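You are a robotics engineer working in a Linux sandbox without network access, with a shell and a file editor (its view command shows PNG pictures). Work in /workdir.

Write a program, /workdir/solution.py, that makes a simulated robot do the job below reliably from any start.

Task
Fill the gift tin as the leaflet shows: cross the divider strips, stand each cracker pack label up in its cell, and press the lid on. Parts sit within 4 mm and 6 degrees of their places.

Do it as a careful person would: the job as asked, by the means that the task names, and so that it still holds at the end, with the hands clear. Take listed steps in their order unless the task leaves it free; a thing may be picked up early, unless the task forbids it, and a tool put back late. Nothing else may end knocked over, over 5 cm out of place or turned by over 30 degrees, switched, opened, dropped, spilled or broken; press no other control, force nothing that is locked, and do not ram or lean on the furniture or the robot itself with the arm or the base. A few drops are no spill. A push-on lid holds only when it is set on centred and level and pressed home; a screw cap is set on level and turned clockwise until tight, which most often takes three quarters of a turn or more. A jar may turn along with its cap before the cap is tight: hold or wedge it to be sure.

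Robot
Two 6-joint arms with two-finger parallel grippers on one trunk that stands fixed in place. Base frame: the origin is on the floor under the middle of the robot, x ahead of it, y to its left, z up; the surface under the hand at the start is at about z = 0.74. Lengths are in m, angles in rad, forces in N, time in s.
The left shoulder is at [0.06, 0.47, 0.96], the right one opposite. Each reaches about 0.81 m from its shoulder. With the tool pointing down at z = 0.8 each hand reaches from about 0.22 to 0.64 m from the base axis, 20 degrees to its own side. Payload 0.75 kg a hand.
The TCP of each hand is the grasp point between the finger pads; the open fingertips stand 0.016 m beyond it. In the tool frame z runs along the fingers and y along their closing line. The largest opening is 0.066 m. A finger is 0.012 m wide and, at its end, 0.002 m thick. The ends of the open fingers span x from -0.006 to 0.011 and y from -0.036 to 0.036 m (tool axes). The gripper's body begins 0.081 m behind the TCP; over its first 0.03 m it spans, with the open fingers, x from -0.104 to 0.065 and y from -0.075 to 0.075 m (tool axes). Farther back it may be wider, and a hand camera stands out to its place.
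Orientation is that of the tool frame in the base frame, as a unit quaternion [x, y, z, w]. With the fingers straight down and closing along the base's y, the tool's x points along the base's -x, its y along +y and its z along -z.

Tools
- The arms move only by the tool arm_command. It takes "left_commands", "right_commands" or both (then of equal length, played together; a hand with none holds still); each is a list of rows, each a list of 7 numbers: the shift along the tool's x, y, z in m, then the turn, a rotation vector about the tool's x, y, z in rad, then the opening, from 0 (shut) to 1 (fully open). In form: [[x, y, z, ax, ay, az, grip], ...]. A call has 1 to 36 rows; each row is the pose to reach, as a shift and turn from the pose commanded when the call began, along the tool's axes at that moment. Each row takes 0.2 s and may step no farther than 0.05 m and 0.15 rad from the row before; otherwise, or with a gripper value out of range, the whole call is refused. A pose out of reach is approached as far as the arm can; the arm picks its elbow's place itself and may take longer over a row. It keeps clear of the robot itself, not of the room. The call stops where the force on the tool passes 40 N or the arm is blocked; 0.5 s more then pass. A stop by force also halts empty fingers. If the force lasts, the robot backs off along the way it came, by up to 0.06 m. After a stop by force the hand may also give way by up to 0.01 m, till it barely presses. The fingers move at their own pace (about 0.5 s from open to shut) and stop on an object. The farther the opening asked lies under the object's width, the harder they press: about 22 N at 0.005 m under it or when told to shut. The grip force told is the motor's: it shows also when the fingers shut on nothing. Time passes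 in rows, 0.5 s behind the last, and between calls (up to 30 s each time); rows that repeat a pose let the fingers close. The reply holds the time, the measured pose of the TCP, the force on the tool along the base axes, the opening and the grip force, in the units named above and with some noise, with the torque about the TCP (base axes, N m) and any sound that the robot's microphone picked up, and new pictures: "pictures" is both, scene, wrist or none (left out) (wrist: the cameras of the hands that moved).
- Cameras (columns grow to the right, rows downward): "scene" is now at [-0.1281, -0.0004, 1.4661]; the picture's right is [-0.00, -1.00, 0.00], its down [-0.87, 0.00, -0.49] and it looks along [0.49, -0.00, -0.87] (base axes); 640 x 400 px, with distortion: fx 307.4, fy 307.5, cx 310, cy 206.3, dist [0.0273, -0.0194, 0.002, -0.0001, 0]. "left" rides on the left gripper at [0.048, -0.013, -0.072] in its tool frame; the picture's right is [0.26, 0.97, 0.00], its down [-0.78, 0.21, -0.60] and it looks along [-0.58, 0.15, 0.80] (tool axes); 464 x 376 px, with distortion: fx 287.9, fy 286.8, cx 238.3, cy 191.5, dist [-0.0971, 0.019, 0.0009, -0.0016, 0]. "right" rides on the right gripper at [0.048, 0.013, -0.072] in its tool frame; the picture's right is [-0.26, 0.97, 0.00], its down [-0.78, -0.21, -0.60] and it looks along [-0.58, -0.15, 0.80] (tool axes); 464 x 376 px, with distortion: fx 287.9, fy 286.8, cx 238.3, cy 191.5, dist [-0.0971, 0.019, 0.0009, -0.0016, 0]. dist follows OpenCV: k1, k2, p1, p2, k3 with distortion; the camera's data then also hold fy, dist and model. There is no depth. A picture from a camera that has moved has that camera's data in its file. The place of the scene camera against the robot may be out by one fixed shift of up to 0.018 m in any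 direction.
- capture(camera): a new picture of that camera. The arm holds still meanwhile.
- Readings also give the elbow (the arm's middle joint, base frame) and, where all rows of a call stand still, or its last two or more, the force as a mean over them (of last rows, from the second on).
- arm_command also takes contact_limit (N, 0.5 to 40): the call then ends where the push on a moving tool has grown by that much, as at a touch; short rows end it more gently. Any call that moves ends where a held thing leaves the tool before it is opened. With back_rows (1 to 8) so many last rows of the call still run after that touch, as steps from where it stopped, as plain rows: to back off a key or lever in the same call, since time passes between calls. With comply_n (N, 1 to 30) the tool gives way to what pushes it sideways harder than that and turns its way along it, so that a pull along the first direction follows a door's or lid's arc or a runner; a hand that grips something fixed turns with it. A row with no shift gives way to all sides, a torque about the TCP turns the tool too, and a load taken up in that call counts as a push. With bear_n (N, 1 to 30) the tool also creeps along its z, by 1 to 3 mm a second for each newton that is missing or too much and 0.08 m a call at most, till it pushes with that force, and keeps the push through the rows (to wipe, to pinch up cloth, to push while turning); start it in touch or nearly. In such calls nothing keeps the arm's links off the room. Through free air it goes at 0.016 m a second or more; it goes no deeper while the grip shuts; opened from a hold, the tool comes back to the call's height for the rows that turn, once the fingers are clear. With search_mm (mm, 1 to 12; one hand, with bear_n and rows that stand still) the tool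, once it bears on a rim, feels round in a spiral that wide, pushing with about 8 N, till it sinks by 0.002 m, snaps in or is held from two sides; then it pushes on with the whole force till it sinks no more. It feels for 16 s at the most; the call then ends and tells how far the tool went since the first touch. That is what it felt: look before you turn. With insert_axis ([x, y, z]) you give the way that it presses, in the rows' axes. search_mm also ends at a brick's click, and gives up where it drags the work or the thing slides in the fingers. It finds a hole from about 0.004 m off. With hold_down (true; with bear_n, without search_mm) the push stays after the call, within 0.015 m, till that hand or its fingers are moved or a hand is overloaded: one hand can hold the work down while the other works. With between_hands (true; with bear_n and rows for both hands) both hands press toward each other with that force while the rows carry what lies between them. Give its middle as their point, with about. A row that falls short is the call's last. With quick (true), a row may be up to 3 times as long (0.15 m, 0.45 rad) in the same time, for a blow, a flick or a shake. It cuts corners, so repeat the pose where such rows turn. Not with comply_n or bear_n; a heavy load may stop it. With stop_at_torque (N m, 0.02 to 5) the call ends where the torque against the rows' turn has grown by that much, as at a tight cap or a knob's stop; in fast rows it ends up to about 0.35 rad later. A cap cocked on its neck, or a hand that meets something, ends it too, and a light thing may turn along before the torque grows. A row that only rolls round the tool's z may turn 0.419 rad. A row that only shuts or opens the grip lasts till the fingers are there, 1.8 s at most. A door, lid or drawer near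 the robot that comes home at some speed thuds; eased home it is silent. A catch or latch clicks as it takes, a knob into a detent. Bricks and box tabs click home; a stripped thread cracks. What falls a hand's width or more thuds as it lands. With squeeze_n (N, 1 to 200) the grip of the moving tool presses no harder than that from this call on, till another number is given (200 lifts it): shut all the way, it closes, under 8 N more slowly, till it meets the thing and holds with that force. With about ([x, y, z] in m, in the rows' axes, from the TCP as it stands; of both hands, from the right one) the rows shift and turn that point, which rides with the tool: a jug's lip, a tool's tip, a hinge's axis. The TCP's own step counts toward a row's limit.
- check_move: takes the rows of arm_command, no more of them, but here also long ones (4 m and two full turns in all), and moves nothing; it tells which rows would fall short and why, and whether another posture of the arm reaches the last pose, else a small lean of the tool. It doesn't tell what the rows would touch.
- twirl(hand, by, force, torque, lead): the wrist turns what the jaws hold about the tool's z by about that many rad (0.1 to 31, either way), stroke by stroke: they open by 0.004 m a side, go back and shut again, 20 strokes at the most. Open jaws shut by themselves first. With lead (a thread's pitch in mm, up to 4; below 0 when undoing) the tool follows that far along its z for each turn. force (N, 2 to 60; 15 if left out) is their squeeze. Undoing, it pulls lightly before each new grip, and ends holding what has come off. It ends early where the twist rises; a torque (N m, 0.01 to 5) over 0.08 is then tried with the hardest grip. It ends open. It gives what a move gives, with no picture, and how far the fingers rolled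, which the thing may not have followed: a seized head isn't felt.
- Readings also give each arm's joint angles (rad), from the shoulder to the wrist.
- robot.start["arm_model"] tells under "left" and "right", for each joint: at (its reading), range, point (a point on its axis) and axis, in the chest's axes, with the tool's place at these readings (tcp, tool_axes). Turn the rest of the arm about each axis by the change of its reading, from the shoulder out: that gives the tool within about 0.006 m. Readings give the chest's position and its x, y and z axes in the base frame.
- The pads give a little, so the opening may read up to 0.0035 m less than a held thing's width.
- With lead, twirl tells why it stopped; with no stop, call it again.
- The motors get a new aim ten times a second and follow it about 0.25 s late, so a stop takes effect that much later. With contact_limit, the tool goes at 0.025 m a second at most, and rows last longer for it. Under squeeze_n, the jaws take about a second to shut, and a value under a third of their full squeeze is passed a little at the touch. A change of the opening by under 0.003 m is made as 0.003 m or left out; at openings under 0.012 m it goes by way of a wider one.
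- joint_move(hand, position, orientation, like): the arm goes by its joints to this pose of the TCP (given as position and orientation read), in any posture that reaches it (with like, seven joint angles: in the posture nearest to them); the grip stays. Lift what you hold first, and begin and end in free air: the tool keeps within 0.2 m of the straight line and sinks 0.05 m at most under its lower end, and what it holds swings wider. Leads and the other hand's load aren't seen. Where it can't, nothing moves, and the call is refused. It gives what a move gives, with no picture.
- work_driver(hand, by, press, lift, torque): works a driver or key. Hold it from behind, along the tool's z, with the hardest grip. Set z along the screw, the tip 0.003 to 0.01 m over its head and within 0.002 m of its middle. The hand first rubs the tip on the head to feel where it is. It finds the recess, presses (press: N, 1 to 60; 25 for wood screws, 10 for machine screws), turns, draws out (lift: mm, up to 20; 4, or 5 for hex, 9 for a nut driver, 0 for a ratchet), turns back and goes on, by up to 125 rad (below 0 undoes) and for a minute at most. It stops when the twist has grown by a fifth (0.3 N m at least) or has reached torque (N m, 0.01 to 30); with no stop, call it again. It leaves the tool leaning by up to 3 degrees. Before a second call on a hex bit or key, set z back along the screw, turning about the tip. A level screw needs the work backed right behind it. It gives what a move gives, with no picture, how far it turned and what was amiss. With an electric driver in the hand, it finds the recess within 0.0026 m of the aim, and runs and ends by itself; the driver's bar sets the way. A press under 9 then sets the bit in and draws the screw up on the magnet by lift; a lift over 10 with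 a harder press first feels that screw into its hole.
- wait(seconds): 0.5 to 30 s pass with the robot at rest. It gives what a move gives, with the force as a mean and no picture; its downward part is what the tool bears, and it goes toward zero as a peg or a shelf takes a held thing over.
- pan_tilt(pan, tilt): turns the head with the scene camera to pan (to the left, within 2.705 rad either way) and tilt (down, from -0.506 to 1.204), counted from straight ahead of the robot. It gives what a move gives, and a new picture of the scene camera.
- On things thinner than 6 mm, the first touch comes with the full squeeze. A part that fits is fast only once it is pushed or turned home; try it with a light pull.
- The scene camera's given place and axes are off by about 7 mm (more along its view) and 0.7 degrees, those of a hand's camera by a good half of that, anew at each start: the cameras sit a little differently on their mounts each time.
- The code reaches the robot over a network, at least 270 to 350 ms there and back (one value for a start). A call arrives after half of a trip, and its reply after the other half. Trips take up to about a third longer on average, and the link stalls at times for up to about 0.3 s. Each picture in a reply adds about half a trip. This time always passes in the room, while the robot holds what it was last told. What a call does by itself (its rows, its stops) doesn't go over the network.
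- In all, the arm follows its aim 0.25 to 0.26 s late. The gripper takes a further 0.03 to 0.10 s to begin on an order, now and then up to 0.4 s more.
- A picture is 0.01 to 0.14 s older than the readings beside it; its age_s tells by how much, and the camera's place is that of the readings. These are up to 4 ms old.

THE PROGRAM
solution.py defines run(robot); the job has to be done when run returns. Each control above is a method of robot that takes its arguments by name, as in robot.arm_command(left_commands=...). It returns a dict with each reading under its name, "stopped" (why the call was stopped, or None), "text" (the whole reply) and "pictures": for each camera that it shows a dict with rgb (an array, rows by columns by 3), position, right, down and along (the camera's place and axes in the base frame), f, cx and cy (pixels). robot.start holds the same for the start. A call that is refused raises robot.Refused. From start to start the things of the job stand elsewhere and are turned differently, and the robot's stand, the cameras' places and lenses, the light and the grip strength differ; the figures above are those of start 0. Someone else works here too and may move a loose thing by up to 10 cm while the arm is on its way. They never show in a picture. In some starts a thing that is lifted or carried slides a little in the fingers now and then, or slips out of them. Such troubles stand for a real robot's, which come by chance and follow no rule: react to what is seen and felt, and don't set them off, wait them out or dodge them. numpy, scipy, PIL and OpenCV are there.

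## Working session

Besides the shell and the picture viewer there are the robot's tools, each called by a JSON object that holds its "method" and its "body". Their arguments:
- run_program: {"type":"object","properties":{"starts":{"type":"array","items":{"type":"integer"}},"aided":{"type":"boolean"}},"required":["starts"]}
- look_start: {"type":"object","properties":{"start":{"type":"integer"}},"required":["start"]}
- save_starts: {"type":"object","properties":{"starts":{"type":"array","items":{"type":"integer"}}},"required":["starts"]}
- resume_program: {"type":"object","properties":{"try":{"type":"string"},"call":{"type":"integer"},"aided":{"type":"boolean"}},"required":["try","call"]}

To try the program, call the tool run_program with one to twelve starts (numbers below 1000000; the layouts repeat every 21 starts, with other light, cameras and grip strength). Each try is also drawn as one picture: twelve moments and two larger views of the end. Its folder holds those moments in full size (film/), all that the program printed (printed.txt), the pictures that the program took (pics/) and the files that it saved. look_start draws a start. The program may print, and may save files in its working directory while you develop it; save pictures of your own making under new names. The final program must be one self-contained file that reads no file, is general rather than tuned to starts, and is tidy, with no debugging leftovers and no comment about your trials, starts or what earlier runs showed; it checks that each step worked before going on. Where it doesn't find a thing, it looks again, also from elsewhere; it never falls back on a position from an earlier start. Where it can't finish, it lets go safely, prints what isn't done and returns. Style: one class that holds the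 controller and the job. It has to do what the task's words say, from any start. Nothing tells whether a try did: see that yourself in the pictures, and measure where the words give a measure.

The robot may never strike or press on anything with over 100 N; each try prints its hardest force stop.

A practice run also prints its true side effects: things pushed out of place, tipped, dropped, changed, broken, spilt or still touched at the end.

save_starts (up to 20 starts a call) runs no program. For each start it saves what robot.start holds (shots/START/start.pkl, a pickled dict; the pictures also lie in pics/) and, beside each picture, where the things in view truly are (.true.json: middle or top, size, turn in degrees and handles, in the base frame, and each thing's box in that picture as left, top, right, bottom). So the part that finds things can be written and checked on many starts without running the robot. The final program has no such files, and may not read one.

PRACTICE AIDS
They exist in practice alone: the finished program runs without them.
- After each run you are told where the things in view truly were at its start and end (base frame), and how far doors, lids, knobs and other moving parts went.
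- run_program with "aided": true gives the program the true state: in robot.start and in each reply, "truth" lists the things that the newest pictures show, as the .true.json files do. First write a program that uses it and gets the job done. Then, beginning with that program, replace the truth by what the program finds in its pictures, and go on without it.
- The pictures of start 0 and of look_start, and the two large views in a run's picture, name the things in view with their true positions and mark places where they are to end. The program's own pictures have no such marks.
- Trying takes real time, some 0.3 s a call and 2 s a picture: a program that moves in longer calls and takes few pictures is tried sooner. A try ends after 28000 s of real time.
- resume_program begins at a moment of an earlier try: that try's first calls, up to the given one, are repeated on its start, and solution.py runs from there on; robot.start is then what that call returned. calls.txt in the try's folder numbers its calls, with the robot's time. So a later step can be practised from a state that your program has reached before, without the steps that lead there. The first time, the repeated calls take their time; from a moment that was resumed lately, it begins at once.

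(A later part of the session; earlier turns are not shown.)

```bash
cd /workdir && cat src/e_plan.py
```

```text
    # Planning.

    def pack_tops(self, tin, but=None):
        loose = [pack.top for pack in self.packs if pack is not but]
        return loose + [self.cell_top(cell, tin) for cell in self.filled]

    def cell_top(self, cell, tin):
        return carry(tin, [cell[0] * CELL, cell[1] * CELL, TIN_FLOOR + PACK_HEIGHT])

    def headroom(self, poses, opening, margin, tin=None, tops=(), rack=True, lid=True):
        """How far the hand at these poses stays above all within `margin` of it; with no opening, but for its fingers."""
        hand = hand_points(opening) if opening else np.vstack(hand_parts(0)[1:])
        points = np.vstack([carry(pose, hand) for pose in poses])
        margin = np.tile(margin + 0.012 * (hand[:, 2] < -0.06), len(poses))

        def gap(pose, half):
            return (np.abs(carry(inv(pose), points)[:, :2]) - half).max(1)

        zones = [(points[:, 0] - PLATE_EDGE, PLATE_TOP - TABLE), (SEALER_EDGE - points[:, 1], 0.1),
                 (0.33 - points[:, 1], 0.026), (gap(self.block, BLOCK_HALF), 0.06)]
        zones += [(norm(points[:, :2] - top[:2], axis=1) - PACK_RADIUS, top[2] - TABLE) for top in tops]
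        if rack:
            zones.append((gap(self.place("rack"), RACK_HALF), RACK_TOP if self.racked else 0.02))
        if lid:
            zones.append((gap(self.place("lid"), LID_HALF), TIN_HEIGHT))
        if tin is not None:
            zones.append((np.maximum(gap(tin, TIN_OUTER), -gap(tin, TIN_INNER)), TIN_HEIGHT))
        return (points[:, 2] - TABLE - np.max([(gaps < margin) * height for gaps, height in zones], 0)).min()

    def strip_pose(self, strip):
        return self.place("rack") @ shift([0, (1.5 - strip) * RACK_PITCH, RACK_TOP])

    def plan_seat(self, held, seat, tin):
        """Which way round the right hand best sets a strip, held at `held`, into its seat."""
        plans = []
        for half_turn, askew in product(QUARTERS[::2], (STRIP_ASKEW, -STRIP_ASKEW)):
            pose, turned = (tin @ SEATS[seat] @ half_turn @ frame(turn(Z, angle)) @ inv(held) for angle in (0, askew))
            path = self.route("right", [raised(pose, STRIP_LIFT), raised(turned, STRIP_LIFT), pose], margin=0.02)
            if path is not None and path[:, 4].min() > 0 and self.headroom([pose], 0.014, 0.003, tin) > 0.004:
                cost = strain(path) + 0.02 * np.abs(path[:, 5]).max()
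                plans.append(Record(cost=cost, seat=SEATS[seat] @ half_turn, askew=askew))
        return min(plans, key=cost_of, default=None)

    def plan_strip(self, strip, seat, tin):
        """How the right hand holds a strip so that it reaches both the rack and the seat."""
        best = None
        choices = product((0, 0.012, -0.012, 0.047, -0.047), np.arange(-6, 7) * 0.1, (0, np.pi))
        for offset, lean, heading in sorted(choices, key=lambda choice: 8 * abs(choice[0]) + abs(choice[1])):
            cost = 8 * abs(offset) + abs(lean)
            if best and cost > best.cost:
                break
            hold = pinch(upright([offset, 0, -STRIP_GRIP_DEPTH], heading), lean)
            pose = self.strip_pose(strip) @ hold
            path = self.route("right", [hover(pose), pose, raised(pose, 0.08)])
            ending = path is not None and path[:, 4].min() > 0 and self.plan_seat(inv(hold), seat, tin)
            if ending and self.headroom([pose], 0.024, 0.004, tin, self.pack_tops(tin), rack=False) > 0.004:
                cost += strain(path) + ending.cost + 0.02 * abs(path[0, 5])
                if not best or cost < best.cost:
                    best = Record(cost=cost, hold=hold)
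        return best

    def plan_strips(self, tin, count):
        """The strips for the next `count` seats with their plans, chosen so that the hardest of them is easiest."""
        @cache
        def plan(strip, seat):
            return self.plan_strip(strip, seat, tin) if self.slots_up[strip] == (seat < 2) else None

        held = [self.plan_seat(load.pose, self.seated, tin) for load in self.load.values() if load and load.kind == "strip"]
        seats = range(self.seated + len(held), min(4, self.seated + count))
        best = Record(cost=np.inf, strips=None, plans=None)
        for strips in permutations(self.racked, len(seats)) if all(held) else ():
            if all(map(plan, strips[::-1], seats[::-1])):
                plans = held + list(map(plan, strips, seats))
                best = min(best, Record(cost=max(plan.cost for plan in plans), strips=strips, plans=plans), key=cost_of)
        return best

    def pack_grips(self, top, hands, tin, tops, steepest=1.0):
        """The ways to take a pack whose top is at `top`, easiest first."""
        for lean in sorted(np.arange(-9, 10) * 0.11, key=lambda lean: abs(lean) + 0.3 * max(0, lean - 0.3)):
            grips = []
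            for hand, heading in product(hands if abs(lean) <= steepest else (), np.arange(24) * np.pi / 12):
                hold = pinch(shift(-PACK_GRIP_DEPTH * Z), lean)
                pose = upright(top, heading) @ hold
                if norm(pose[:3, 3] - HAND * pose[:3, 2] - SHOULDER[hand]) > UPPER_ARM + FOREARM:
                    continue
                path = self.route(hand, [hover(pose), pose, raised(pose, PACK_LIFT)], margin=0.05)
                if path is None or path[:, 4].min() < 0.2:
                    continue
                margin = next((m for m in (0.014, 0.006) if self.headroom([pose], WIDEST, m, tin, tops) > 0.005), None)
                if margin:
                    cost = abs(lean) + strain(path) + 0.03 * abs(path[0, 5]) + 0.2 * (margin < 0.01)
                    grips.append(Record(cost=cost, hand=hand, heading=heading, hold=hold, lean=lean))
            for hand in hands:
                yield from sorted((grip for grip in grips if grip.hand == hand), key=cost_of)[:1]

    def plan_drop(self, hand, held, top, tin, tops):
        """How the hand stands a pack, held at `held`, with its top at `top`, and from how high it lets go."""
        plans = []
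        for heading in yaw_of(tin) + np.arange(16) * np.pi / 8:
            pose = upright(top, heading) @ inv(held)
            path = self.route(hand, [raised(pose, PACK_LIFT), pose], margin=0.04)
            if path is not None and path[:, 4].min() > 0.2:
                height = max(0.002, 0.0015 - self.headroom([pose], PACK_RELEASE, 0.002, tin, tops))
                outward = norm(carry(inv(tin) @ pose, self.mount[hand][:3, 3])[:2]) - norm(carry(inv(tin), top)[:2])
                cost = 70 * height + strain(path) + 0.03 * abs(path[0, 5]) + 2 * outward + 0.1
                if height < 0.018:
                    plans.append(Record(cost=cost, heading=heading, height=height))
        return min(plans, key=cost_of, default=None)

    def plan_pack(self, top, cells, hands, tin, tops):
        """The best grip with which a pack goes straight from `top` into one of these cells."""
        best = None
        for grip in self.pack_grips(top, hands, tin, tops, steepest=0.6):
            if best and abs(grip.lean) > best.cost:
                break
            for cell in cells if grip.lean < 0.4 else ():
                drop = self.plan_drop(grip.hand, inv(grip.hold), self.cell_top(cell, tin), tin, tops)
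                if drop and (not best or grip.cost + drop.cost < best.cost):
                    best = Record(cost=grip.cost + drop.cost, grip=grip, cell=cell)
        return best

    def bare_table(self, spot):
        """Whether the last picture from the head shows nothing but the table around this spot."""
        grid = level_grid(spot, 0.04, 0.008, TABLE)
        colours = sample(tints(self.scene), project(self.scene, carry(inv(self.camera(self.scene)), grid)))
        return shade_shares(colours)[..., 0].mean() > 0.93

    def plan_aside(self, pack, hands, way):
        """A grip and a free spot, off the tin's `way`, from which the pack is easy to put into the tin later."""
        tops = self.pack_tops(way[0], but=pack)
        spots = level_grid((0.4, 0), (0.15, 0.48), 0.03, pack.top[2]).reshape(-1, 3)
        room = np.min([(np.abs(carry(inv(pose), spots)[:, :2]) - half).max(1) for pose, half in
                       [(pose, TIN_OUTER) for pose in way] + [(self.place("rack"), RACK_HALF), (self.place("lid"), LID_HALF)]]
                      + [norm(spots[:, :2] - top[:2], axis=1) - PACK_RADIUS for top in tops + [pack.top]], 0)
        costs = norm(spots[:, :2] - [0.3, 0.3], axis=1) - 2 * np.minimum(room, 0.075)
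        spots = [spot for spot in spots[np.argsort(costs)][room[np.argsort(costs)] > 0.05] if self.bare_table(spot)]
        for grip in self.pack_grips(pack.top, hands, way[0], tops):
            for spot in spots:
                drop = self.plan_drop(grip.hand, inv(grip.hold), spot, way[0], tops)
                if drop and drop.height < 0.003 and self.plan_pack(spot, self.open_cells(pack.flavour), HANDS, way[-1], tops):
                    return Record(grip=grip, spot=spot)
        return None

    def in_the_way(self, poses, opening, but=None):
        """The loose packs that the hand would touch at these poses."""
        return [pack for pack in self.packs if pack is not but and self.headroom(poses, opening, 0.008, None, [pack.top]) < 0.004]

    def plan_cover(self, held, near, tin):
        """From which side the right hand, coming from the joint angles `near`, hooks the lid held at `held` over the tin."""
        plans, start = [], self.tool("right", near)
        for quarter, slope in product(range(4), (0.12, 0.18)):
            end = tin @ lid_hooked(quarter, slope) @ inv(held)
            away = shift(0.025 * (tin @ QUARTERS[quarter])[:3, 0]) @ end
            poses = between(start, raised(end, LID_CARRY - end[2, 3]), np.linspace(0, 1, 12)) + [end, away, raised(away, 0.08)]
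            path = self.route("right", poses, near, 0.03)
            if path is not None and np.abs(path[:, 4]).min() > 0.2 and self.headroom([end, away], 0, 0.002, tin, lid=False) > 0.004:
                cost = strain(path) + 0.1 * np.abs(path[0] - path[-1]).sum() + 4 * (slope - 0.12)
                plans.append(Record(cost=cost, quarter=quarter, slope=slope))
        return min(plans, key=cost_of, default=None)

    def plan_lid(self, tin):
        """By which edge, and with which bend of the wrist, the right hand takes the lid to the tin."""
        plans = []
        for quarter, slant, flip, pitch, roll in product(QUARTERS, (0, 0.3, -0.3, 0.6, -0.6), (1, -1), (0.3, 0.45), (0, np.pi)):
            hold = quarter @ lid_hold(slant, flip, pitch)
            pose = self.place("lid") @ hold
            away = shift(-0.03 * pose[:3, 2]) @ pose
            path = self.route("right", [raised(away, 0.08), away, pose, raised(pose, LID_CARRY - pose[2, 3])], roll * np.eye(6)[3], 0.03)
            if path is None or np.abs(path[:, 4]).min() < 0.2 or self.headroom([pose, away], 0, 0.002, tin) < 0.002:
                continue
            held = inv(lid_hold(slant, flip, 0))
            ending = self.plan_cover(held, path[-1], tin)
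            if ending:
                cost = strain(path) + ending.cost + 0.4 * abs(slant) + 0.1 * (path[0, 4] < 0) + 2 * (pitch - 0.3)
                plans.append(Record(cost=cost, hold=hold, held=held, near=path[0]))
        return min(plans, key=cost_of, default=None)

    def awkwardness(self, tin, stages, limit):
        """How hard these stages of the job would be with the tin standing there; infinite beyond `limit`."""
        worst = self.plan_strips(tin, 4 if "strips" in stages else 1).cost if "strip" in stages else 0
        if worst > limit:
            return np.inf
        holds = [inv(pinch(shift(-PACK_GRIP_DEPTH * Z), lean)) for lean in (0.11, 0.22)]
        for cell in (cell for flavour in CELLS for cell in self.open_cells(flavour) if "packs" in stages):
            if not any(self.plan_drop("left", held, self.cell_top(cell, tin), tin, []) for held in holds):
                return np.inf
        return worst if "lid" not in stages or self.plan_lid(tin) else np.inf

    def tin_room(self, tin):
        """The gap between the tin at this pose and the rack, the lid or the robot's plate."""
        rim = carry(tin, TIN_OUTLINE)
        gaps = [(np.abs(carry(inv(self.place(thing)), rim)[:, :2]) - half).max(1).min()
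                for thing, half in (("rack", RACK_HALF), ("lid", LID_HALF))]
        return min(*gaps, rim[:, 0].min() - PLATE_EDGE)

    def plan_drag(self, way, hands):
        """By which wall a hand draws the tin along `way`, and which packs have to go first."""
        plans = []
        offsets, depth = ((CELL / 2, -CELL / 2), 0.002) if self.filled else ((0, 0.05, -0.05), 0.011)
        for hand, quarter, offset, lean, heading in product(hands, QUARTERS, offsets, np.arange(-3, 4) * 0.18, (1, -1)):
            hold = quarter @ pinch(upright([TIN_OUTER - 0.001, offset, TIN_HEIGHT - depth], heading * np.pi / 2), lean)
            poses = [tin @ hold for tin in way]
            path = self.route(hand, [hover(poses[0])] + poses + [hover(poses[-1])], margin=0.05)
            if path is not None and path[:, 4].min() > 0.2 and self.headroom(poses, 0.024, 0.006) > 0.005:
                swept = [pack for pack in self.packs if min(
                    norm(np.maximum(np.abs(carry(inv(tin), pack.top)[:2]) - TIN_OUTER, 0)) for tin in way[1:]) < PACK_RADIUS + 0.014]
                swept += [pack for pack in self.in_the_way(poses, 0.024) if not any(pack is other for other in swept)]
                plans.append(Record(cost=abs(lean) + 3 * abs(offset) + strain(path) + len(swept), hand=hand, hold=hold, blocking=swept))
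        return min(plans, key=cost_of, default=None)

    def plan_way(self, stages):
        """Poses along which the tin comes to a spot that suits these stages of the job."""
        def remoteness(spot):
            return norm(np.subtract(spot, (0.3, 0.01, 0)) * [3, 3, 0.5])

        tin, best = self.place("tin"), Record(cost=1.8, way=None)
        least = min(0.012, self.tin_room(tin) - 0.002)
        spots = product(np.arange(0.28, 0.36, 0.015), np.arange(-0.05, 0.14, 0.015), np.arange(-2, 4) * 0.14)
        for spot in sorted(spots, key=remoteness):
            goal = upright([*spot[:2], TABLE], spot[2])
            cost = remoteness(spot) + 15 * max(0, 0.025 - self.tin_room(goal))
            if cost > best.cost - 0.15 or self.tin_room(goal) < 0.013:
                continue
            shares = np.linspace(0, 1, 13)
            ways = ([shift(bulge * np.sin(np.pi * share) * Y) @ pose for pose, share in zip(between(tin, goal, shares), shares)]
                    for bulge in (0, 0.03, 0.06, -0.03))
            way = next((way for way in ways if min(map(self.tin_room, way)) >= least), None)
            cost += self.awkwardness(goal, stages, best.cost - cost) if way else np.inf
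            if cost < best.cost:
                best = Record(cost=cost, way=way)
        return best.way

    def open_cells(self, flavour):
        return [cell for cell in CELLS[flavour] if cell not in self.filled]
```

```bash
cd /workdir && head -250 src/f_job.py
```

```text
    # Looking.

    def tin_model(self):
        return lambda eye: tin_edges(eye, self.seated, self.filled)

    def rack_model(self):
        return lambda eye: rack_edges(eye, self.racked)

    def free_hands(self):
        return [hand for hand in HANDS if not self.load[hand]]

    def holder(self, kind):
        return next((hand for hand in HANDS if self.load[hand] and self.load[hand].kind == kind), None)

    def other_hand(self, hand):
        other = HANDS[hand == "left"]
        pivots = links(other, self.joints(other))[2]
        return np.vstack([carry(self.tool(other), self.body(other)), np.linspace(pivots[2], pivots[3], 12)])

    def go_look(self, hand, target, toward, distance, roll=None):
        self.swing(hand, self.viewpoint(hand, target, toward, distance, roll, self.other_hand(hand)))
        return self.picture(hand)

    def views_of(self, hand, target, distance):
        """Pictures of `target` by this hand's camera: from where it is, then from other sides."""
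        yield self.picture(hand)
        back = unit((SHOULDER[hand] - target) * [1, 1, 0])
        for side in (0.7, -0.7):
            yield self.go_look(hand, target, Z + 0.5 * back + side * np.cross(Z, back), distance)

    def study_tin(self, hand, count):
        """Looks at the tin with the wrist turned either way, which calibrates the arm where it will work."""
        middle = carry(self.place("tin"), 0.03 * Z)
        back, seen = unit((SHOULDER[hand] - middle) * [1, 1, 0]), 0
        for slant, roll in ((0.2, 1.2), (0.8, -1.2), (0.5, 0), (0, -0.6)):
            seen += bool(self.see(self.go_look(hand, middle, Z + slant * back, 0.23, roll), "tin", self.tin_model()))
            if seen == count:
                return
        require(False, "the tin isn't where it was")

    def overviews(self):
        """Pictures of the bench: the last one from the head, then new ones from each free hand in turn."""
        yield self.scene
        for x, hand in product((0.4, 0.58), self.free_hands()):
            view = self.go_look(hand, np.array([x, -0.2 * SIDE[hand], TABLE]), [-0.4, 0, 1], 0.36)
            self.park(hand)
            yield view

    def spot(self, thing, model):
        """Finds the thing wherever it stands on the table."""
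        require(any(self.see(view, thing, model, 0.55, rough) for view in self.overviews()
                    for rough in outlines(view, self.camera(view), thing)), f"the {thing} can't be seen")

    def spot_packs(self):
        """Finds the packs that stand on the table, looking on until all that are still wanted are found."""
        held = [load.flavour for load in self.load.values() if load and load.kind == "pack"]
        wanted = {flavour: len(self.open_cells(flavour)) - held.count(flavour) for flavour in CELLS}
        self.packs = []
        for view in self.overviews():
            for pack in find_packs(view, self.camera(view), BENCH_MIDDLE, BENCH_HALF, TABLE + PACK_HEIGHT):
                outside = np.abs(carry(inv(self.place("tin")), pack.top)[:2]).max() > TIN_OUTER
                if outside and wanted[pack.flavour] and all(norm(pack.top - other.top) > 0.04 for other in self.packs):
                    wanted[pack.flavour] -= 1
                    self.packs.append(pack)
            if not any(wanted.values()):
                return

    def look_over(self):
        """Finds all things anew, and with that calibrates the cameras against the arms."""
        self.scene = self.picture("scene")
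        if not self.holder("lid"):
            self.spot("lid", lid_edges)
            self.block = self.block if self.covered else self.place("lid")
        if self.covered:
            lid = self.place("lid")
            return self.loosen("tin", 0.002, 0.01, upright([*lid[:2, 3], TABLE], yaw_of(lid)))
        self.spot("tin", self.tin_model())
        if self.racked:
            self.spot("rack", self.rack_model())
        for hand in self.free_hands():
            self.study_tin(hand, 2)
            self.park(hand)
        if not self.slots_up:
            self.study_rack("right")
        self.spot_packs()

    def sight_pack(self, view, flavour, top):
        """Where the top of the pack that stands near `top` is, or None."""
        found = [pack for pack in find_packs(view, self.camera(view), top, 0.025, top[2]) if pack.flavour == flavour]
        if found and self.see(view, "pack", pack_edges(flavour), rough=upright(found[0].top, 0)):
            return np.r_[self.place("pack")[:2, 3], top[2]]
        return None

    def shows_strip(self, view, seat):
        """Whether the top edge of a strip runs within a few millimetres of this seat's."""
        tin = inv(self.camera(view)) @ self.place("tin")
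        reach = int(np.ceil(0.002 * view.focal[0] / norm(tin[:3, 3])))
        found = profiles(view, tin, lambda eye: seat_edges(eye, seat, self.filled), reach)
        return found is not None and np.mean(found.answer.max(1) > 10) > 0.75

    def shows_pack(self, view, cell):
        """Whether the pack that belongs in this cell stands in it, label up."""
        flavour, top = next(name for name in CELLS if cell in CELLS[name]), self.cell_top(cell, self.place("tin"))
        guess = inv(self.camera(view)) @ upright(top, 0)
        fit = fit_model(view, guess, pack_edges(flavour), scatter([0.002, 0.002, 0.002], [0.03, 0.03, 0.001]))
        if fit is None or fit.hits.sum() < 35:
            return False
        miss = untwist(inv(guess) @ fit.pose)
        return fit.share > 0.6 and norm(miss[:2]) < 0.006 and miss[2] < 0.005 and norm(miss[3:5]) < 0.1

    # The steps of the job.

    def grips(self, hand, kind):
        least, most = GRIP_WIDTHS[kind]
        return least < self.reading[hand + "_opening"] < most

    def grasp(self, hand, kind, force=200):
        self.squeeze(hand, 0, force)
        require(self.grips(hand, kind), f"the {hand} hand missed the {kind}")

    def take_pack(self, pack, grip):
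        hand = grip.hand
        self.park(HANDS[hand == "left"])
        self.opening[hand] = WIDEST
        self.swing(hand, self.solve(hand, hover(upright(pack.top, grip.heading) @ grip.hold)))
        sightings = (self.sight_pack(view, pack.flavour, pack.top) for view in self.views_of(hand, pack.top, 0.17))
        top = next((top for top in sightings if top is not None), None)
        require(top is not None, f"a {pack.flavour} pack isn't where it was")
        pack.top, pose = top, upright(top, grip.heading) @ grip.hold
        self.swing(hand, self.solve(hand, hover(pose)))
        self.glide(hand, raised(pose, 0.022), tolerance=0.002)
        last = self.sight_pack(self.picture(hand), pack.flavour, top)
        require(last is not None and norm(last - top) < 0.005, f"a {pack.flavour} pack isn't where it was")
        top, pose = last, upright(last, grip.heading) @ grip.hold
        self.glide(hand, pose, 0.006, 0.0013)
        self.grasp(hand, "pack", PACK_SQUEEZE)
        held = inv(self.tool(hand)) @ upright(top, grip.heading)
        held[1, 3] = 0
        self.load[hand] = Record(kind="pack", pose=held, flavour=pack.flavour)
        self.packs = [other for other in self.packs if other is not pack]
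        self.glide(hand, raised(pose, PACK_LIFT))

    def check_pack(self, hand):
        """Looks how the pack lies in the hand; gives the picture."""
        view, model = self.picture(hand), pack_edges(self.load[hand].flavour)
        spreads = (scatter([0.004 * slide, 0.0007, 0.004 * slide], [0.01, 0.08 * slide, 0.001]) for slide in (1, 2.5))
        require(any(self.see_load(view, hand, model, spread) for spread in spreads), "the pack in the hand can't be seen")
        return view

    def let_go(self, hand, opening):
        """Opens the fingers a little and draws them up clear before they open all the way."""
        self.squeeze(hand, opening)
        self.load[hand] = None
        start = self.tool(hand)
        self.glide(hand, raised(start, 0.035), 0.007)
        self.opening[hand] = WIDEST
        self.glide(hand, hover(start))

    def set_aside(self, pack, way):
        """Stands the pack where it is off the tin's way and easy to take later, first clearing what hinders that."""
        hands = self.free_hands()
        plan = self.plan_aside(pack, hands, way)
        if plan is None:
            grip = next(self.pack_grips(pack.top, hands, way[0], []), None)
            require(grip, f"a {pack.flavour} pack is out of reach")
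            hindering = self.in_the_way([upright(pack.top, grip.heading) @ grip.hold], WIDEST, but=pack)
            plans = ((other, self.plan_aside(other, hands, way)) for other in hindering)
            pack, plan = next(((other, plan) for other, plan in plans if plan), (pack, None))
            require(plan, f"a {pack.flavour} pack can't be taken")
        self.take_pack(pack, plan.grip)
        self.stand_pack(plan.grip.hand, plan.spot)

    def stand_pack(self, hand, spot):
        load, tin = self.load[hand], self.place("tin")
        drop = self.plan_drop(hand, load.pose, spot, tin, self.pack_tops(tin))
        require(drop, "the pack can't be stood on the table")
        pose = upright(spot, drop.heading) @ inv(load.pose)
        self.swing(hand, self.solve(hand, raised(pose, PACK_LIFT)))
        self.glide(hand, raised(pose, 0.015))
        self.glide(hand, pose, 0.004, free=False)
        self.let_go(hand, 0.058)
        self.packs.append(Record(flavour=load.flavour, top=spot))

    def bring_tin(self, stages):
        """Sees to it that the tin stands where the first of these stages, and if it can the later ones, can be done."""
        tin = self.place("tin")
        berthed = self.berth is not None and norm((tin - self.berth)[:2, 3]) < 0.025
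        if self.awkwardness(tin, stages[:1] if berthed else stages, 1.5 if berthed else 0.5) < np.inf:
            return
        way = next(filter(None, (self.plan_way(stages[:count]) for count in range(len(stages), 0, -1))), None)
        require(way, "there is no spot for the tin within reach")
        for _ in range(12):
            drag = self.plan_drag(way, self.free_hands())
            require(drag, "the tin is out of reach")
            if not drag.blocking:
                return self.drag_tin(drag, way)
            self.set_aside(min(drag.blocking, key=lambda pack: pack.top[0]), way)
        require(False, "the tin's way can't be cleared")

    def drag_tin(self, drag, way):
        hand = drag.hand
        self.park(HANDS[hand == "left"])
        self.study_tin(hand, 1)
        pose = self.place("tin") @ drag.hold
        require(norm((pose - way[0] @ drag.hold)[:3, 3]) < 0.01, "the tin isn't where it was")
        self.opening[hand] = 0.016 if self.filled else 0.024
        self.swing(hand, self.solve(hand, hover(pose)))
        self.glide(hand, raised(pose, 0.025), tolerance=0.002)
        self.glide(hand, pose, 0.006, 0.0015)
        self.grasp(hand, "wall")
        fine = [step for start, end in zip(way, way[1:]) for step in between(start, end, (0.5, 1))]
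        path = self.route(hand, [raised(tin @ drag.hold, 0.002) for tin in fine], self.joints(hand))
        require(path is not None and self.follow(hand, path, free=False), "the tin couldn't be drawn near")
        self.glide(hand, way[-1] @ drag.hold, 0.003, free=False)
        tin = self.tool(hand) @ inv(drag.hold)
        self.loosen("tin", 0.005, 0.05, upright([*tin[:2, 3], TABLE], yaw_of(tin)))
        self.berth = way[-1]
        self.let_go(hand, 0.016)
        for hand in sorted(HANDS, key=lambda other: other != drag.hand):
            if not self.load[hand]:
                self.study_tin(hand, 2)
                self.park(hand)

    def read_slots(self, view):
        """Tells the strips with their slots up by the gaps in their top edges."""
        white, gaps = whiteness(view), {}
        for strip in self.racked:
            to_camera, depths = inv(self.camera(view)) @ self.strip_pose(strip), []
            for middle in (-CELL / 2, CELL / 2):
                line = carry(to_camera, np.outer(middle + np.arange(-0.012, 0.0121, 0.0005), X) - 0.0007 * Z)
                if in_sight(view, line).all():
                    shade = sample(white.rgb, project(view, line))[:, 0]
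                    depths.append(1 - shade[14:-14].min() / np.median(shade))
            gaps[strip] = np.mean(depths) if depths else np.nan
        order = sorted(gaps, key=gaps.get, reverse=True)
        if np.isnan(list(gaps.values())).any() or gaps[order[1]] < 2 * gaps[order[2]]:
            return False
        self.slots_up = {strip: strip in order[:2] for strip in order}
        return True

    def study_rack(self, hand):
        middle = carry(self.place("rack"), RACK_TOP * Z)
        self.swing(hand, self.viewpoint(hand, middle, Z, 0.2, None, self.other_hand(hand)))
        require(any(self.see(view, "rack", self.rack_model()) and self.read_slots(view)
                    for view in self.views_of(hand, middle, 0.2)), "the strips can't be told apart")
        self.park(hand)

    def take_strip(self):
        hand, choices = "right", (self.plan_strips(self.place("tin"), count) for count in (4, 1))
```

```bash
cd /workdir && tail -n +251 src/f_job.py; cat src/g_work.py src/z_run.py dev/spy.py dev/e15.py
```

```text
        choice = next((choice for choice in choices if choice.strips), None)
        require(choice, "the next strip is out of reach")
        strip, plan = choice.strips[0], choice.plans[0]
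        self.opening[hand] = WIDEST
        self.swing(hand, self.solve(hand, hover(self.strip_pose(strip) @ plan.hold)))
        views = self.views_of(hand, self.strip_pose(strip)[:3, 3], 0.2)
        require(any(self.see(view, "rack", self.rack_model()) for view in views), "the rack isn't where it was")
        pose = self.strip_pose(strip) @ plan.hold
        self.swing(hand, self.solve(hand, hover(pose)))
        self.opening[hand] = 0.024
        self.glide(hand, raised(pose, 0.032), tolerance=0.0015)
        self.glide(hand, pose, 0.005, 0.001)
        self.grasp(hand, "strip")
        held = inv(self.tool(hand)) @ self.strip_pose(strip)
        held[1, 3] = 0
        self.load[hand] = Record(kind="strip", pose=held)
        self.racked.remove(strip)
        self.loosen("rack", 0.002, 0.01)
        self.glide(hand, raised(pose, 0.02), 0.005)
        self.glide(hand, raised(pose, 0.08))

    def watch_tin(self, hand="left", sides=((-0.4, 0.7), (0.6, 0.6), (-0.8, 0.1))):
        """Slanting pictures of the tin from these sides (as for the left hand), clear of the other arm."""
        middle = carry(self.place("tin"), 0.07 * Z)
        for x, y in sides:
            q = self.viewpoint(hand, middle, [x, -SIDE[hand] * y, 1], 0.27, None, self.other_hand(hand))
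            if q is not None:
                self.swing(hand, q)
                yield self.picture(hand)

    def see_tin(self, view):
        return self.see(self.behind_loads(view), "tin", self.tin_model())

    def sight_across_strip(self, hand):
        """Measures how the strip lies in the hand, in a picture of its face that also shows the tin."""
        strip = self.tool(hand) @ self.load[hand].pose
        along, face = strip[:2, 0], strip[:2, 1] * np.sign(strip[:2, 1].sum())
        for view in self.watch_tin("left", (face, face + 0.6 * along, face - 0.6 * along)):
            require(self.see_tin(view), "the tin isn't where it was")
            for slide in (1, 3):
                spread = scatter([0.004 * slide, 0.0003, 0.004 * slide], [0.005, 0.06 * slide, 0.003])
                if self.see_load(whiteness(view), hand, strip_edges, spread):
                    return
        require(False, "the strip in the hand can't be seen")

    def set_strip(self):
        """Brings the strip in askew, so that its ends pass the rim, then turns it straight and slides it down its guides."""
        hand = "right"
        if not self.load[hand]:
            self.take_strip()
        load = self.load[hand]
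        plan = self.plan_seat(load.pose, self.seated, self.place("tin"))
        require(plan, "the strip's seat is out of reach")

        def seated(height, askew=0.0, aside=0.0):
            seat = self.place("tin") @ plan.seat
            outward = -np.sign(carry(inv(seat), SHOULDER[hand])[1])
            return seat @ upright([0, outward * aside, height], askew) @ inv(load.pose)

        for aside in (-0.0004, -0.0014, 0.0006, -0.0024, 0.0016):
            self.swing(hand, self.solve(hand, seated(STRIP_LIFT)))
            self.sight_across_strip(hand)
            self.glide(hand, seated(0.068, plan.askew), 0.008, 0.0015)
            self.glide(hand, seated(0.05, plan.askew), 0.005, 0.001)
            self.glide(hand, seated(0.05), 0.005, free=False)
            self.loosen("tin", 0.002, 0.015)
            require(any(self.see_tin(self.picture(camera)) for camera in (hand, "left")), "the tin isn't where it was")
            self.glide(hand, seated(0.039, 0, aside), 0.003, 0.001)
            if self.work_down(hand, seated(0, 0, aside)):
                break
            for height, askew in ((0.05, 0), (0.05, plan.askew), (STRIP_LIFT, plan.askew)):
                self.glide(hand, seated(height, askew), 0.004, free=False)
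            self.loosen("tin", 0.004, 0.04)
        else:
            require(False, "the strip catches above its seat")
        self.let_go(hand, 0.014)
        self.loosen("tin", 0.002, 0.01)
        self.seated += 1
        self.park(hand)
        require(any(self.see_tin(view) and self.shows_strip(view, self.seated - 1) for view in self.watch_tin()),
                "the strip isn't in its seat")
        self.park("left")

    def set_pack(self, flavour):
        hand = self.holder("pack")
        if hand is None:
            tin = self.place("tin")
            packs = [pack for pack in self.packs if pack.flavour == flavour]
            require(packs, f"no {flavour} pack can be seen")
            plans = [(pack, self.plan_pack(pack.top, self.open_cells(flavour), HANDS, tin, self.pack_tops(tin, but=pack))) for pack in packs]
            if not any(plan for _, plan in plans):
                return self.set_aside(min(packs, key=lambda pack: pack.top[0]), [tin])
            pack, plan = max(((pack, plan) for pack, plan in plans if plan), key=lambda entry: entry[1].cost)
            self.take_pack(pack, plan.grip)
            hand = plan.grip.hand
        self.lower_pack(hand)

    def lower_pack(self, hand):
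        load = self.load[hand]

        def plan():
            tin = self.place("tin")
            drops = [(cell, self.plan_drop(hand, load.pose, self.cell_top(cell, tin), tin, self.pack_tops(tin)))
                     for cell in self.open_cells(load.flavour)]
            require(any(drop for _, drop in drops), "the pack's cell is out of reach")
            return min(((cell, drop) for cell, drop in drops if drop), key=lambda entry: entry[1].cost)

        def standing(height):
            return raised(upright(self.cell_top(cell, self.place("tin")), drop.heading) @ inv(load.pose), height)

        for _ in range(3):
            (cell, drop), held = plan(), load.pose
            self.swing(hand, self.solve(hand, standing(PACK_LIFT)))
            view = self.check_pack(hand)
            if norm(carry(load.pose, SHAPES["pack"]) - carry(held, SHAPES["pack"]), axis=1).max() < 0.004:
                break
        if not self.see_tin(view):
            other = HANDS[hand == "left"]
            require(any(map(self.see_tin, self.watch_tin(other))), "the tin isn't where it was")
            self.park(other)
        self.glide(hand, standing(0.065), 0.008, 0.0012)
        self.glide(hand, standing(0.04), 0.007, 0.001)
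        for height in (0.028, drop.height):
            self.glide(hand, standing(height), 0.005, free=False)
            require(self.tool(hand)[2, 3] < standing(height + 0.004)[2, 3], "the pack catches above its cell")
        self.settle(hand, standing(drop.height), 0.0008, free=False)
        self.let_go(hand, PACK_RELEASE)
        self.loosen("tin", 0.001, 0.005)
        views = self.views_of(hand, self.cell_top(cell, self.place("tin")), 0.2)
        require(any(self.shows_pack(view, cell) for view in views), "the pack doesn't stand in its cell")
        self.filled[cell] = load.flavour

    def take_lid(self):
        hand = "right"
        self.opening[hand] = WIDEST
        middle = self.place("lid")[:3, 3]
        self.swing(hand, self.viewpoint(hand, middle, [-0.2, 0, 1], 0.25, 0))
        require(any(self.see(view, "lid", lid_edges) for view in self.views_of(hand, middle, 0.25)), "the lid isn't where it was")
        plan = self.plan_lid(self.place("tin"))
        require(plan, "the lid is out of reach")

        def holding(back=0.0):
            return self.place("lid") @ plan.hold @ shift(-back * Z)

        self.swing(hand, self.solve(hand, raised(holding(0.03), 0.08), plan.near))
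        require(self.see(self.picture(hand), "lid", lid_edges, 0.4), "the lid isn't where it was")
        self.block = self.place("lid")
        self.opening[hand] = 0.045
        self.glide(hand, holding(0.025), 0.008)
        self.glide(hand, holding(), 0.004, 0.001)
        self.grasp(hand, "lid")
        self.load[hand] = Record(kind="lid", pose=plan.held)
        self.glide(hand, raised(holding(), 0.03), 0.005)
        self.glide(hand, raised(holding(), LID_CARRY - holding()[2, 3]), 0.008)

    def lay_lid(self):
        hand = "right"
        load = self.load[hand]
        require(self.see_load(self.picture("scene"), hand, lid_edges, scatter(0.006, [0.05, 0.05, 0.1])), "the lid in the hand can't be seen")
        plan = self.plan_cover(load.pose, self.joints(hand), self.place("tin"))
        require(plan, "the lid can't be brought over the tin")

        def hooked(overshoot, height):
            return self.place("tin") @ lid_hooked(plan.quarter, plan.slope, overshoot, height) @ inv(load.pose)

        require(any(map(self.see_tin, self.watch_tin())), "the tin isn't where it was")
        self.glide(hand, hooked(0.004, LID_CARRY - hooked(0, 0)[2, 3]), 0.012)
        for spread in (scatter(0.005, [0.03, 0.03, 0.06]), scatter(0.002, 0.02)):
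            require(self.see_load(self.picture("left"), hand, lid_edges, spread), "the lid in the hand can't be seen")
            self.glide(hand, hooked(0.004, 0.022), 0.005, 0.0007)
        self.glide(hand, hooked(0.004, 0.004), 0.002, free=False)
        self.glide(hand, hooked(0, 0.002), 0.002, free=False)
        self.squeeze(hand, 0.026)
        self.load[hand] = None
        away = shift(0.025 * (self.place("tin") @ QUARTERS[plan.quarter])[:3, 0]) @ self.tool(hand)
        self.glide(hand, raised(away, 0.002), 0.003, free=False)
        self.covered = True
        self.glide(hand, raised(away, 0.08))
        self.park(hand)

    def lean(self, hand, force, until):
        """Leans down with the fingertips, harder and harder up to `force`; tells whether the sound `until` was heard."""
        q = self.joints(hand)
        rest, give = self.lead(hand, q, np.zeros(6)), -jacobian(hand, q)[2] / STIFFNESS
        for push in np.arange(12, 2 * force, 5):
            aims = list(np.linspace(self.aim[hand], rest + push * give, 5)[1:])
            going = self.send(hand, aims + aims[-1:] * 3)
            heard = until in self.reading["text"]
            if heard or not going or self.reading[hand + "_force"][2] > force:
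                break
        self.send(hand, np.linspace(self.aim[hand], rest, 4)[1:])
        return heard

    def sight_cover(self):
        """The pose of the lid that lies on the tin, in the tin's frame."""
        for view in self.watch_tin():
            tin = inv(self.camera(view)) @ self.place("tin")
            fit = fit_model(view, tin @ shift((LID_SEATED + 0.005) * Z), lid_edges, scatter(0.005, [0.04, 0.04, 0.03]))
            if fit and fit.share > 0.6:
                return inv(tin) @ fit.pose
        require(False, "the lid doesn't lie on the tin")

    def rub(self, hand, pose, radius):
        """Draws what lies under the fingertips lightly to `pose` and once round it."""
        centre = raised(pose, self.tool(hand)[2, 3] - pose[2, 3] - 0.002)
        shares = np.linspace(0, 1, 24)
        circle = [shift(turn(Z, 4 * np.pi * share) @ X * radius * min(1, 2 * np.sin(np.pi * share))) @ centre for share in shares]
        path = self.route(hand, between(self.tool(hand), centre, (0.3, 0.6)) + circle, self.joints(hand))
        require(path is not None and self.follow(hand, path, free=False), f"the {hand} arm was stopped")

    def press_lid(self):
        hand, tin = "left", self.place("tin")
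        lid = self.sight_cover()
        poses = (pinch(tin @ upright((LID_SEATED + 0.007) * Z, heading), 0) for heading in np.arange(8) * np.pi / 4)
        pose = min(poses, key=lambda pose: np.inf if (q := self.solve(hand, pose, margin=0.1)) is None else abs(q[5]))
        touch = shift(tin[:3, :3] @ (lid[:3, 3] - LID_SEATED * Z)) @ pose
        self.opening[hand] = 0
        self.swing(hand, self.solve(hand, raised(touch, 0.05)))
        self.glide(hand, raised(touch, 0.012), 0.006)
        self.glide(hand, raised(touch, -0.004), 0.002, free=False)
        for radius in (0.003, 0.004, 0.005):
            if self.tool(hand)[2, 3] < pose[2, 3] + 0.003:
                break
            self.rub(hand, pose, radius)
            self.glide(hand, raised(pose, max(-0.003, self.tool(hand)[2, 3] - pose[2, 3] - 0.009)), 0.002, free=False)
        self.snapped |= self.tool(hand)[2, 3] < pose[2, 3] + 0.004 and self.lean(hand, 30, "snap")
        self.glide(hand, raised(pose, 0.06))
        self.opening[hand] = WIDEST
        lid = self.sight_cover()
        require(self.snapped and lid[2, 3] < LID_SEATED + 0.003 and norm(lid[2, :2]) < 0.03, "the lid isn't home")
        self.closed = True

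    # The job as a whole.

    def wake(self):
        """Takes both arms from where they start to their resting places and turns the head to the bench."""
        for hand in HANDS:
            self.view(hand, self.reading)
        for hand in HANDS:
            self.jump(hand, self.parking(hand))
        self.reading = self.robot.pan_tilt(pan=0, tilt=1.0)

    def withdraw(self, hand):
        """Takes the hand straight up and out of the way, with its load if that is still in it."""
        if self.load[hand] and not self.grips(hand, self.load[hand].kind):
            self.load[hand] = None
        if not self.load[hand] and self.opening[hand] == 0:
            self.squeeze(hand, min(WIDEST, self.reading[hand + "_opening"] + 0.012))
        lack = 0.01 - self.altitude(self.tool(hand), self.body(hand))
        if lack > 0 and not self.load[hand] and self.tool(hand)[2, 2] > -0.55:
            self.glide(hand, self.tool(hand) @ shift(-0.025 * Z), 0.005, free=False)
        if lack > 0:
            inward = unit((SHOULDER[hand] - self.tool(hand)[:3, 3]) * [1, 1, 0])
            goals = (shift(lack * (Z + slope * inward)) @ self.tool(hand) for slope in (0, 0.3, -0.3, 0.8))
            goal = next((goal for goal in goals if self.solve(hand, goal, self.joints(hand)) is not None), None)
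            if goal is not None:
                self.glide(hand, goal, 0.006, free=False)
        if not self.load[hand]:
            self.opening[hand] = WIDEST
        self.park(hand)

    def withdraw_both(self):
        for hand in sorted(HANDS, key=lambda hand: -self.tool(hand)[2, 3]):
            self.withdraw(hand)

    def next_step(self):
        flavour = next((flavour for flavour in CELLS if self.open_cells(flavour)), None)
        if self.seated < 4:
            self.bring_tin(["strip", "strips", "packs", "lid"])
            self.set_strip()
        elif flavour:
            self.bring_tin(["packs", "lid"])
            self.set_pack(flavour)
        elif self.covered:
            self.press_lid()
        elif self.holder("lid"):
            self.lay_lid()
        else:
            self.bring_tin(["lid"])
            self.park("left")
            self.take_lid()

    def work(self):
        self.wake()
        for _ in range(MOST_SETBACKS):
            try:
                self.withdraw_both()
                self.look_over()
                while not self.closed:
                    self.next_step()
                break
            except (RuntimeError, self.robot.Refused) as setback:
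                print(f"Looking again: {setback}.")
        self.withdraw_both()
        print("The tin is filled and closed." if self.closed else "Not done.")


def run(robot):
    GiftTinJob(robot).work()


import pickle, traceback, sys, time
np.set_printoptions(linewidth=200,suppress=True,precision=1)
class Spy:
    def __init__(s,r):
        s.r=r; s.start=r.start; s.Refused=r.Refused; s.log=[dict(tag='start',o=r.start)]; s.job=None; s.truth={}; s.np=0; s.note(r.start); s.notes=[]
    def note(s,o):
        s.np+=len(o.get('pictures') or {})
        if o.get('truth'): s.truth=o['truth']
    def where(s):
        f=sys._getframe(2); names=[]
        while f:
            if isinstance(f.f_locals.get('self'),GiftTinJob) and f.f_code.co_name not in('send','follow','picture','views_of','<genexpr>','go_look','run','work','settle','wrapped'): names.append(f.f_code.co_name)
            f=f.f_back
        return '/'.join(names[::-1][-3:])
    def __getattr__(s,n):
        def f(**k):
            o=getattr(s.r,n)(**k); j=s.job; s.note(o); tag=s.where()
            e=dict(tag=tag,call=n,o={**s.log[-1]['o'],'pictures':None,**o},k={a:(v if not a.endswith('commands') else v[-1]) for a,v in k.items()},aim=dict(j.aim),state=j.state.copy())
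            e['job']=pickle.dumps({a:v for a,v in j.__dict__.items() if a not in('robot','reading','scene','wake')})
            s.log.append(e)
            extra=[l[:160] for l in o['text'].split('\n') if 'sound' in l or 'heard' in l or 'reach' in l]
            if o.get('stopped') or [x for x in extra if 'snap' not in x]: print('!!',len(s.log)-1+s.log[0].get('offset',0),tag,(o['stopped'] or '')[:110],extra[:2])
            return o
        return f
def watch(name):
    plain=getattr(GiftTinJob,name)
    def wrapped(self,view,what,*a,**k):
        before=self.load[what].pose.copy() if name=='see_load' else None
        fit=plain(self,view,what,*a,**k); spy=self.robot
        spy.notes.append((len(spy.log)-1,spy.log[-1]['tag'],name,view.camera,what,fit,None if before is None else untwist(inv(before)@self.load[what].pose)))
        return fit
    setattr(GiftTinJob,name,wrapped)
watch('see'); watch('see_load')
def run(robot):
    spy=Spy(robot); job=GiftTinJob(spy); spy.job=job
    try: experiment(job,spy)
    except Exception: print('\n'.join(l[:150] for l in traceback.format_exc().split('\n') if '^^' not in l and 'File' not in l)[-500:])
    finally:
        pickle.dump(spy.log,open('log.pkl','wb')); pickle.dump(spy.notes,open('notes.pkl','wb')); print('calls',len(spy.log),'pics',spy.np)
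def truth(spy,name): return [t for t in spy.truth if name in t['name']]

def restore(job,run,call):
    L=pickle.load(open(f'/workdir/runs/{run}/log.pkl','rb')); off=L[0].get('offset',0); call-=off
    e=next(e for e in L[call::-1] if 'job' in e); job.__dict__.update(pickle.loads(e['job'])); job.aim=dict(L[call]['aim']); job.state=L[call]['state'].copy()
    job.reading={**L[call]['o'],**job.reading}; job.robot.log[0]['offset']=call+off; job.robot.log[0]['o']=job.reading
    e=next((e for e in L[call::-1] if 'scene' in (e['o'].get('pictures') or {})),None)
    if e: job.scene=job.view('scene',e['o'])
plain_require=require
def require(c,m):
    if not c: print('@',len(SPY[0].log)-1+SPY[0].log[0].get('offset',0),SPY[0].where(),end=': ')
    plain_require(c,m)
SPY=[]
def report(spy):
    L=spy.log; k=[i for i,e in enumerate(L) if 'take_lid' in e['tag']]
    seen={}
    for e in L[:k[0] if k else None]:
        tr=(e['o'].get('truth') or []) if e['o'].get('pictures') else []
        T=[t for t in tr if 'gift' in t['name']]
        if not T: continue
        T=upright(T[0]['centre'],wrap(np.radians(T[0]['yaw']),np.pi/2))
        for t in tr:
            p=carry(inv(T),t['centre'])
            if 'pack' in t['name'] and np.abs(p[:2]).max()<.09:
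                c=np.rint(p[:2]/CELL); seen[tuple(c)]=(norm(p[:2]-c*CELL)*1000,p[2]*1000,t['tilt'])
    if seen: print('packs',len(seen),'worst',np.max(list(seen.values()),0))
def experiment(job,spy):
    SPY.append(spy)
    if 'RUN' in globals(): restore(job,RUN,CALL); job.wake=lambda:None
    job.work(); report(spy)
```

```bash
cd /workdir && cat dev/lib.py dev/v.py dev/pi.py dev/mv.py dev/notes.py dev/fin.py; ls runs/031_start9; cat runs/031_start9/printed.txt | head -40
```

```text
import sys,pickle,glob,numpy as np,cv2
from PIL import Image
exec(compile(''.join(open(f).read() for f in sorted(glob.glob('/workdir/src/[a-y]*.py'))),'/workdir/solution.py','exec'))
np.set_printoptions(linewidth=200,suppress=True,precision=2)
def load(run): return pickle.load(open(glob.glob(f'/workdir/runs/{run}')[0]+'/log.pkl','rb'))
def sheet(ims,cols,scale=1,path='/workdir/tmp/a.png'):
    if scale!=1: ims=[cv2.resize(i,None,fx=scale,fy=scale,interpolation=cv2.INTER_CUBIC if scale>1 else cv2.INTER_AREA) for i in ims]
    H=max(i.shape[0] for i in ims); W=max(i.shape[1] for i in ims)
    rows=-(-len(ims)//cols); out=np.zeros((rows*H,cols*W,3),np.uint8)
    for k,i in enumerate(ims): out[k//cols*H:k//cols*H+i.shape[0],k%cols*W:k%cols*W+i.shape[1]]=i
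    Image.fromarray(out).save(path)
def pics(L): return [(e['tag'],c,p,e) for e in L for c,p in (e['o'].get('pictures') or {}).items()]
def draw(v,T,P,im=None,col=(255,0,0),sc=1,r=12):
    if im is None: im=cv2.resize(v.rgb.astype(np.uint8),None,fx=sc,fy=sc,interpolation=cv2.INTER_CUBIC)
    Q=carry(T,P); uv=project(v,Q)
    for (u,w),q in zip(uv,Q):
        if q[2]>0.005 and abs(u)<2000 and abs(w)<2000: cv2.circle(im,(int(((u+.5)*sc-.5)*16),int(((w+.5)*sc-.5)*16)),r,col,-1,cv2.LINE_AA,4)
    return im
def drawfit(v,f,sc=1,txt='',im=None):
    if f is None: return cv2.resize(v.rgb.astype(np.uint8),None,fx=sc,fy=sc)
    im=draw(v,f.pose,f.edges[f.hits,:3],im,(0,255,0),sc); draw(v,f.pose,f.edges[~f.hits,:3],im,(255,0,0),sc); cv2.putText(im,txt,(3,12),0,.45,(255,0,0),1); return im
def readpose(o,h): return frame(Rotation.from_quat(o[h+'_orientation']).as_matrix(),o[h+'_position'])
def readq(o,h): return np.delete(o[h+'_joint angles'],2)
def calib(v,h,w):
    N=camera_mount(h); A=adjoint(N); S=A@np.diag(np.array([.004]*3+[.005]*3)**2)@A.T
    return fit_model(v,inv(N),lambda eye:finger_edges(w),S)

def rect(v,T,o,ex,ey,xs,ys,res=.2,grid=10,gain=1.1):
    x=np.arange(*xs,res); y=np.arange(*ys,res)[::-1]
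    P=(np.array(o)+x[None,:,None]*np.array(ex)+y[:,None,None]*np.array(ey))/1000
    uv=project(v,carry(T,P)).astype(np.float32)
    im=np.clip(cv2.remap(v.rgb,uv[...,0],uv[...,1],cv2.INTER_CUBIC)*gain,0,255).astype(np.uint8)
    for g in range(int(np.ceil(xs[0]/grid))*grid,int(xs[1]),grid):
        u=int(round((g-xs[0])/res)); im[::6,u]=(255,0,0); cv2.putText(im,str(g),(u+1,10),0,.35,(0,0,255))
    for g in range(int(np.ceil(ys[0]/grid))*grid,int(ys[1]),grid):
        u=len(y)-1-int(round((g-ys[0])/res)); im[u,::6]=(255,0,0); cv2.putText(im,str(g),(0,u-1),0,.35,(0,0,255))
    return im

import json
def truth_of(s):
    out=[]
    for k in (s,s+21,s-21):
      for c in ('scene','left','right'):
        try: T=json.load(open(f'/workdir/shots/{k}/pics/000_{c}.true.json'))['things']
        except FileNotFoundError: continue
        for t in T:
            if not any(u['name']==t['name'] and np.linalg.norm(np.subtract(u['centre'],t['centre']))<.01 for u in out): out.append(t)
    return out
def fake(s=0):
    return GiftTinJob(Record(start=pickle.load(open(f'/workdir/shots/{s}/start.pkl','rb'))))
def job_at(e):
    j=GiftTinJob(Record(start=e['o'])); j.__dict__.update(pickle.loads(e['job'])); return j

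def staged(s):
    j=fake(s); tr=truth_of(s)
    for k,n,z in (('tin','gift',TABLE),('lid','tin lid',.803)):
        t=[t for t in tr if n in t['name']][0]; j.loosen(k,.01,.04,upright([*t['centre'][:2],z],wrap(np.radians(t['yaw']),np.pi/2)))
    t=[t for t in tr if 'divider' in t['name']]; j.loosen('rack',.01,.04,upright([*np.mean([x['centre'] for x in t],0)[:2],TABLE],wrap(np.radians(t[0]['yaw']),np.pi)))
    j.slots_up={0:True,1:True,2:False,3:False}; j.block=j.place("lid"); j.packs=[Record(flavour=t['name'].split()[0],top=np.array([*t['centre'][:2],.794])) for t in tr if 'pack' in t['name']]
    j.bare_table=lambda spot: not(spot[0]>.35 and spot[1]>.36)
    return j
exec(open('/workdir/dev/lib.py').read())
P=pics(load(sys.argv[1])); idx=eval(sys.argv[2]) if len(sys.argv)>2 else range(len(P))
ims=[]
for i in idx:
    t,c,p,e=P[i]; im=p['rgb'].copy(); cv2.putText(im,f'{i} {t}',(3,12),0,0.4,(255,0,0),1); ims.append(im)
sheet(ims,int(sys.argv[3]) if len(sys.argv)>3 else 3,float(sys.argv[4]) if len(sys.argv)>4 else 1); print(len(P))
# pi.py RUN call...: picture indices near these calls
exec(open('/workdir/dev/lib.py').read())
L=load(sys.argv[1]); n=0; lo,hi=int(sys.argv[2]),int(sys.argv[3])
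for i,e in enumerate(L):
    for c in (e['o'].get('pictures') or {}):
        if lo<=i<=hi: print('pic',n,'call',i,c,e['tag'])
        n+=1
# mv.py RUN...: things whose true place jumped between pictures
exec(open('/workdir/dev/lib.py').read())
L=load(sys.argv[1]); lo,hi=int(sys.argv[2]),int(sys.argv[3]); h=sys.argv[4] if len(sys.argv)>4 else 'left'
last=None
for i in range(1,hi+1):
    e=L[i]; o=e['o']; s=''
    if o.get('pictures') and o.get('truth'):
        if last is None: last=list(L[0]['o']['truth'])
        for t in o['truth']:
            if not any(u['name']==t['name'] and norm(np.subtract(u['centre'],t['centre']))<.003 for u in last):
                s+=f" [{t['name'][:7]} {t['centre']} yaw{t['yaw']} tilt{t.get('tilt')}]"; last.append(t)
    if i>=lo:
        j=job_at(e); print(i,e['tag'][-24:],e['call'][:4],np.round(j.tool(h)[:3,3]*1000),o[h+'_opening'],np.round(o[h+'_force']),s[:400])
exec(open('/workdir/dev/lib.py').read())
N=pickle.load(open(glob.glob(f'/workdir/runs/{sys.argv[1]}')[0]+'/notes.pkl','rb')); lo,hi=(int(a) for a in (sys.argv[2:4] or (0,9999)))
for i,tag,name,cam,what,f,d in N:
    if lo<=i<=hi: print(i,tag.split('/')[-1],cam,what,'FAIL' if f is None else f'{f.share:.2f} n{len(f.hits)}','' if d is None else (d*1000).round(1))
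# fin.py RUN...: final pack offsets per cell (mean of truth) and lid press record
exec(open('/workdir/dev/lib.py').read())
for run in sys.argv[1:]:
  L=load(run); k=[i for i,e in enumerate(L) if 'take_lid' in e['tag']]; seen={}
  for i,e in enumerate(L[:k[0] if k else None]):
    tr=(e['o'].get('truth') or []) if e['o'].get('pictures') else []
    T=[t for t in tr if 'gift' in t['name']]
    if not T: continue
    T=upright(T[0]['centre'],wrap(np.radians(T[0]['yaw']),np.pi/2))
    for t in tr:
        p=carry(inv(T),t['centre'])
        if 'pack' in t['name'] and np.abs(p[:2]).max()<.09 and p[2]<.01:
            c=np.rint(p[:2]/CELL); seen.setdefault(tuple(int(a) for a in c),[]).append((p[:2]-c*CELL)*1000)
  print(run,' '.join(f'{c}:{v[0].round(1)}>{v[-1].round(1)}' for c,v in seen.items()))
  if '-l' in sys.argv[0:1] or True:
    print('  ',[(i,e['o']['left_force'][2],'snap' in e['o']['text']) for i,e in enumerate(L) if e['tag'].endswith('lean')],[(t['centre'],t['tilt']) for t in L[max(i for i,e in enumerate(L) if e['o'].get('pictures'))]['o']['truth'] if 'tin lid' in t['name']])
calls.txt
film
film.png
log.pkl
notes.pkl
pics
printed.txt
solution.py
@ 474 next_step/press_lid: Looking again: the lid isn't home.
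@ 491 next_step/press_lid: Looking again: the lid isn't home.
@ 508 next_step/press_lid: Looking again: the lid isn't home.
@ 525 next_step/press_lid: Looking again: the lid isn't home.
@ 542 next_step/press_lid: Looking again: the lid isn't home.
@ 559 next_step/press_lid: Looking again: the lid isn't home.
@ 576 next_step/press_lid: Looking again: the lid isn't home.
@ 593 next_step/press_lid: Looking again: the lid isn't home.
Not done.
packs 9 worst [ 2.4 -1.   0. ]
calls 596 pics 103
```

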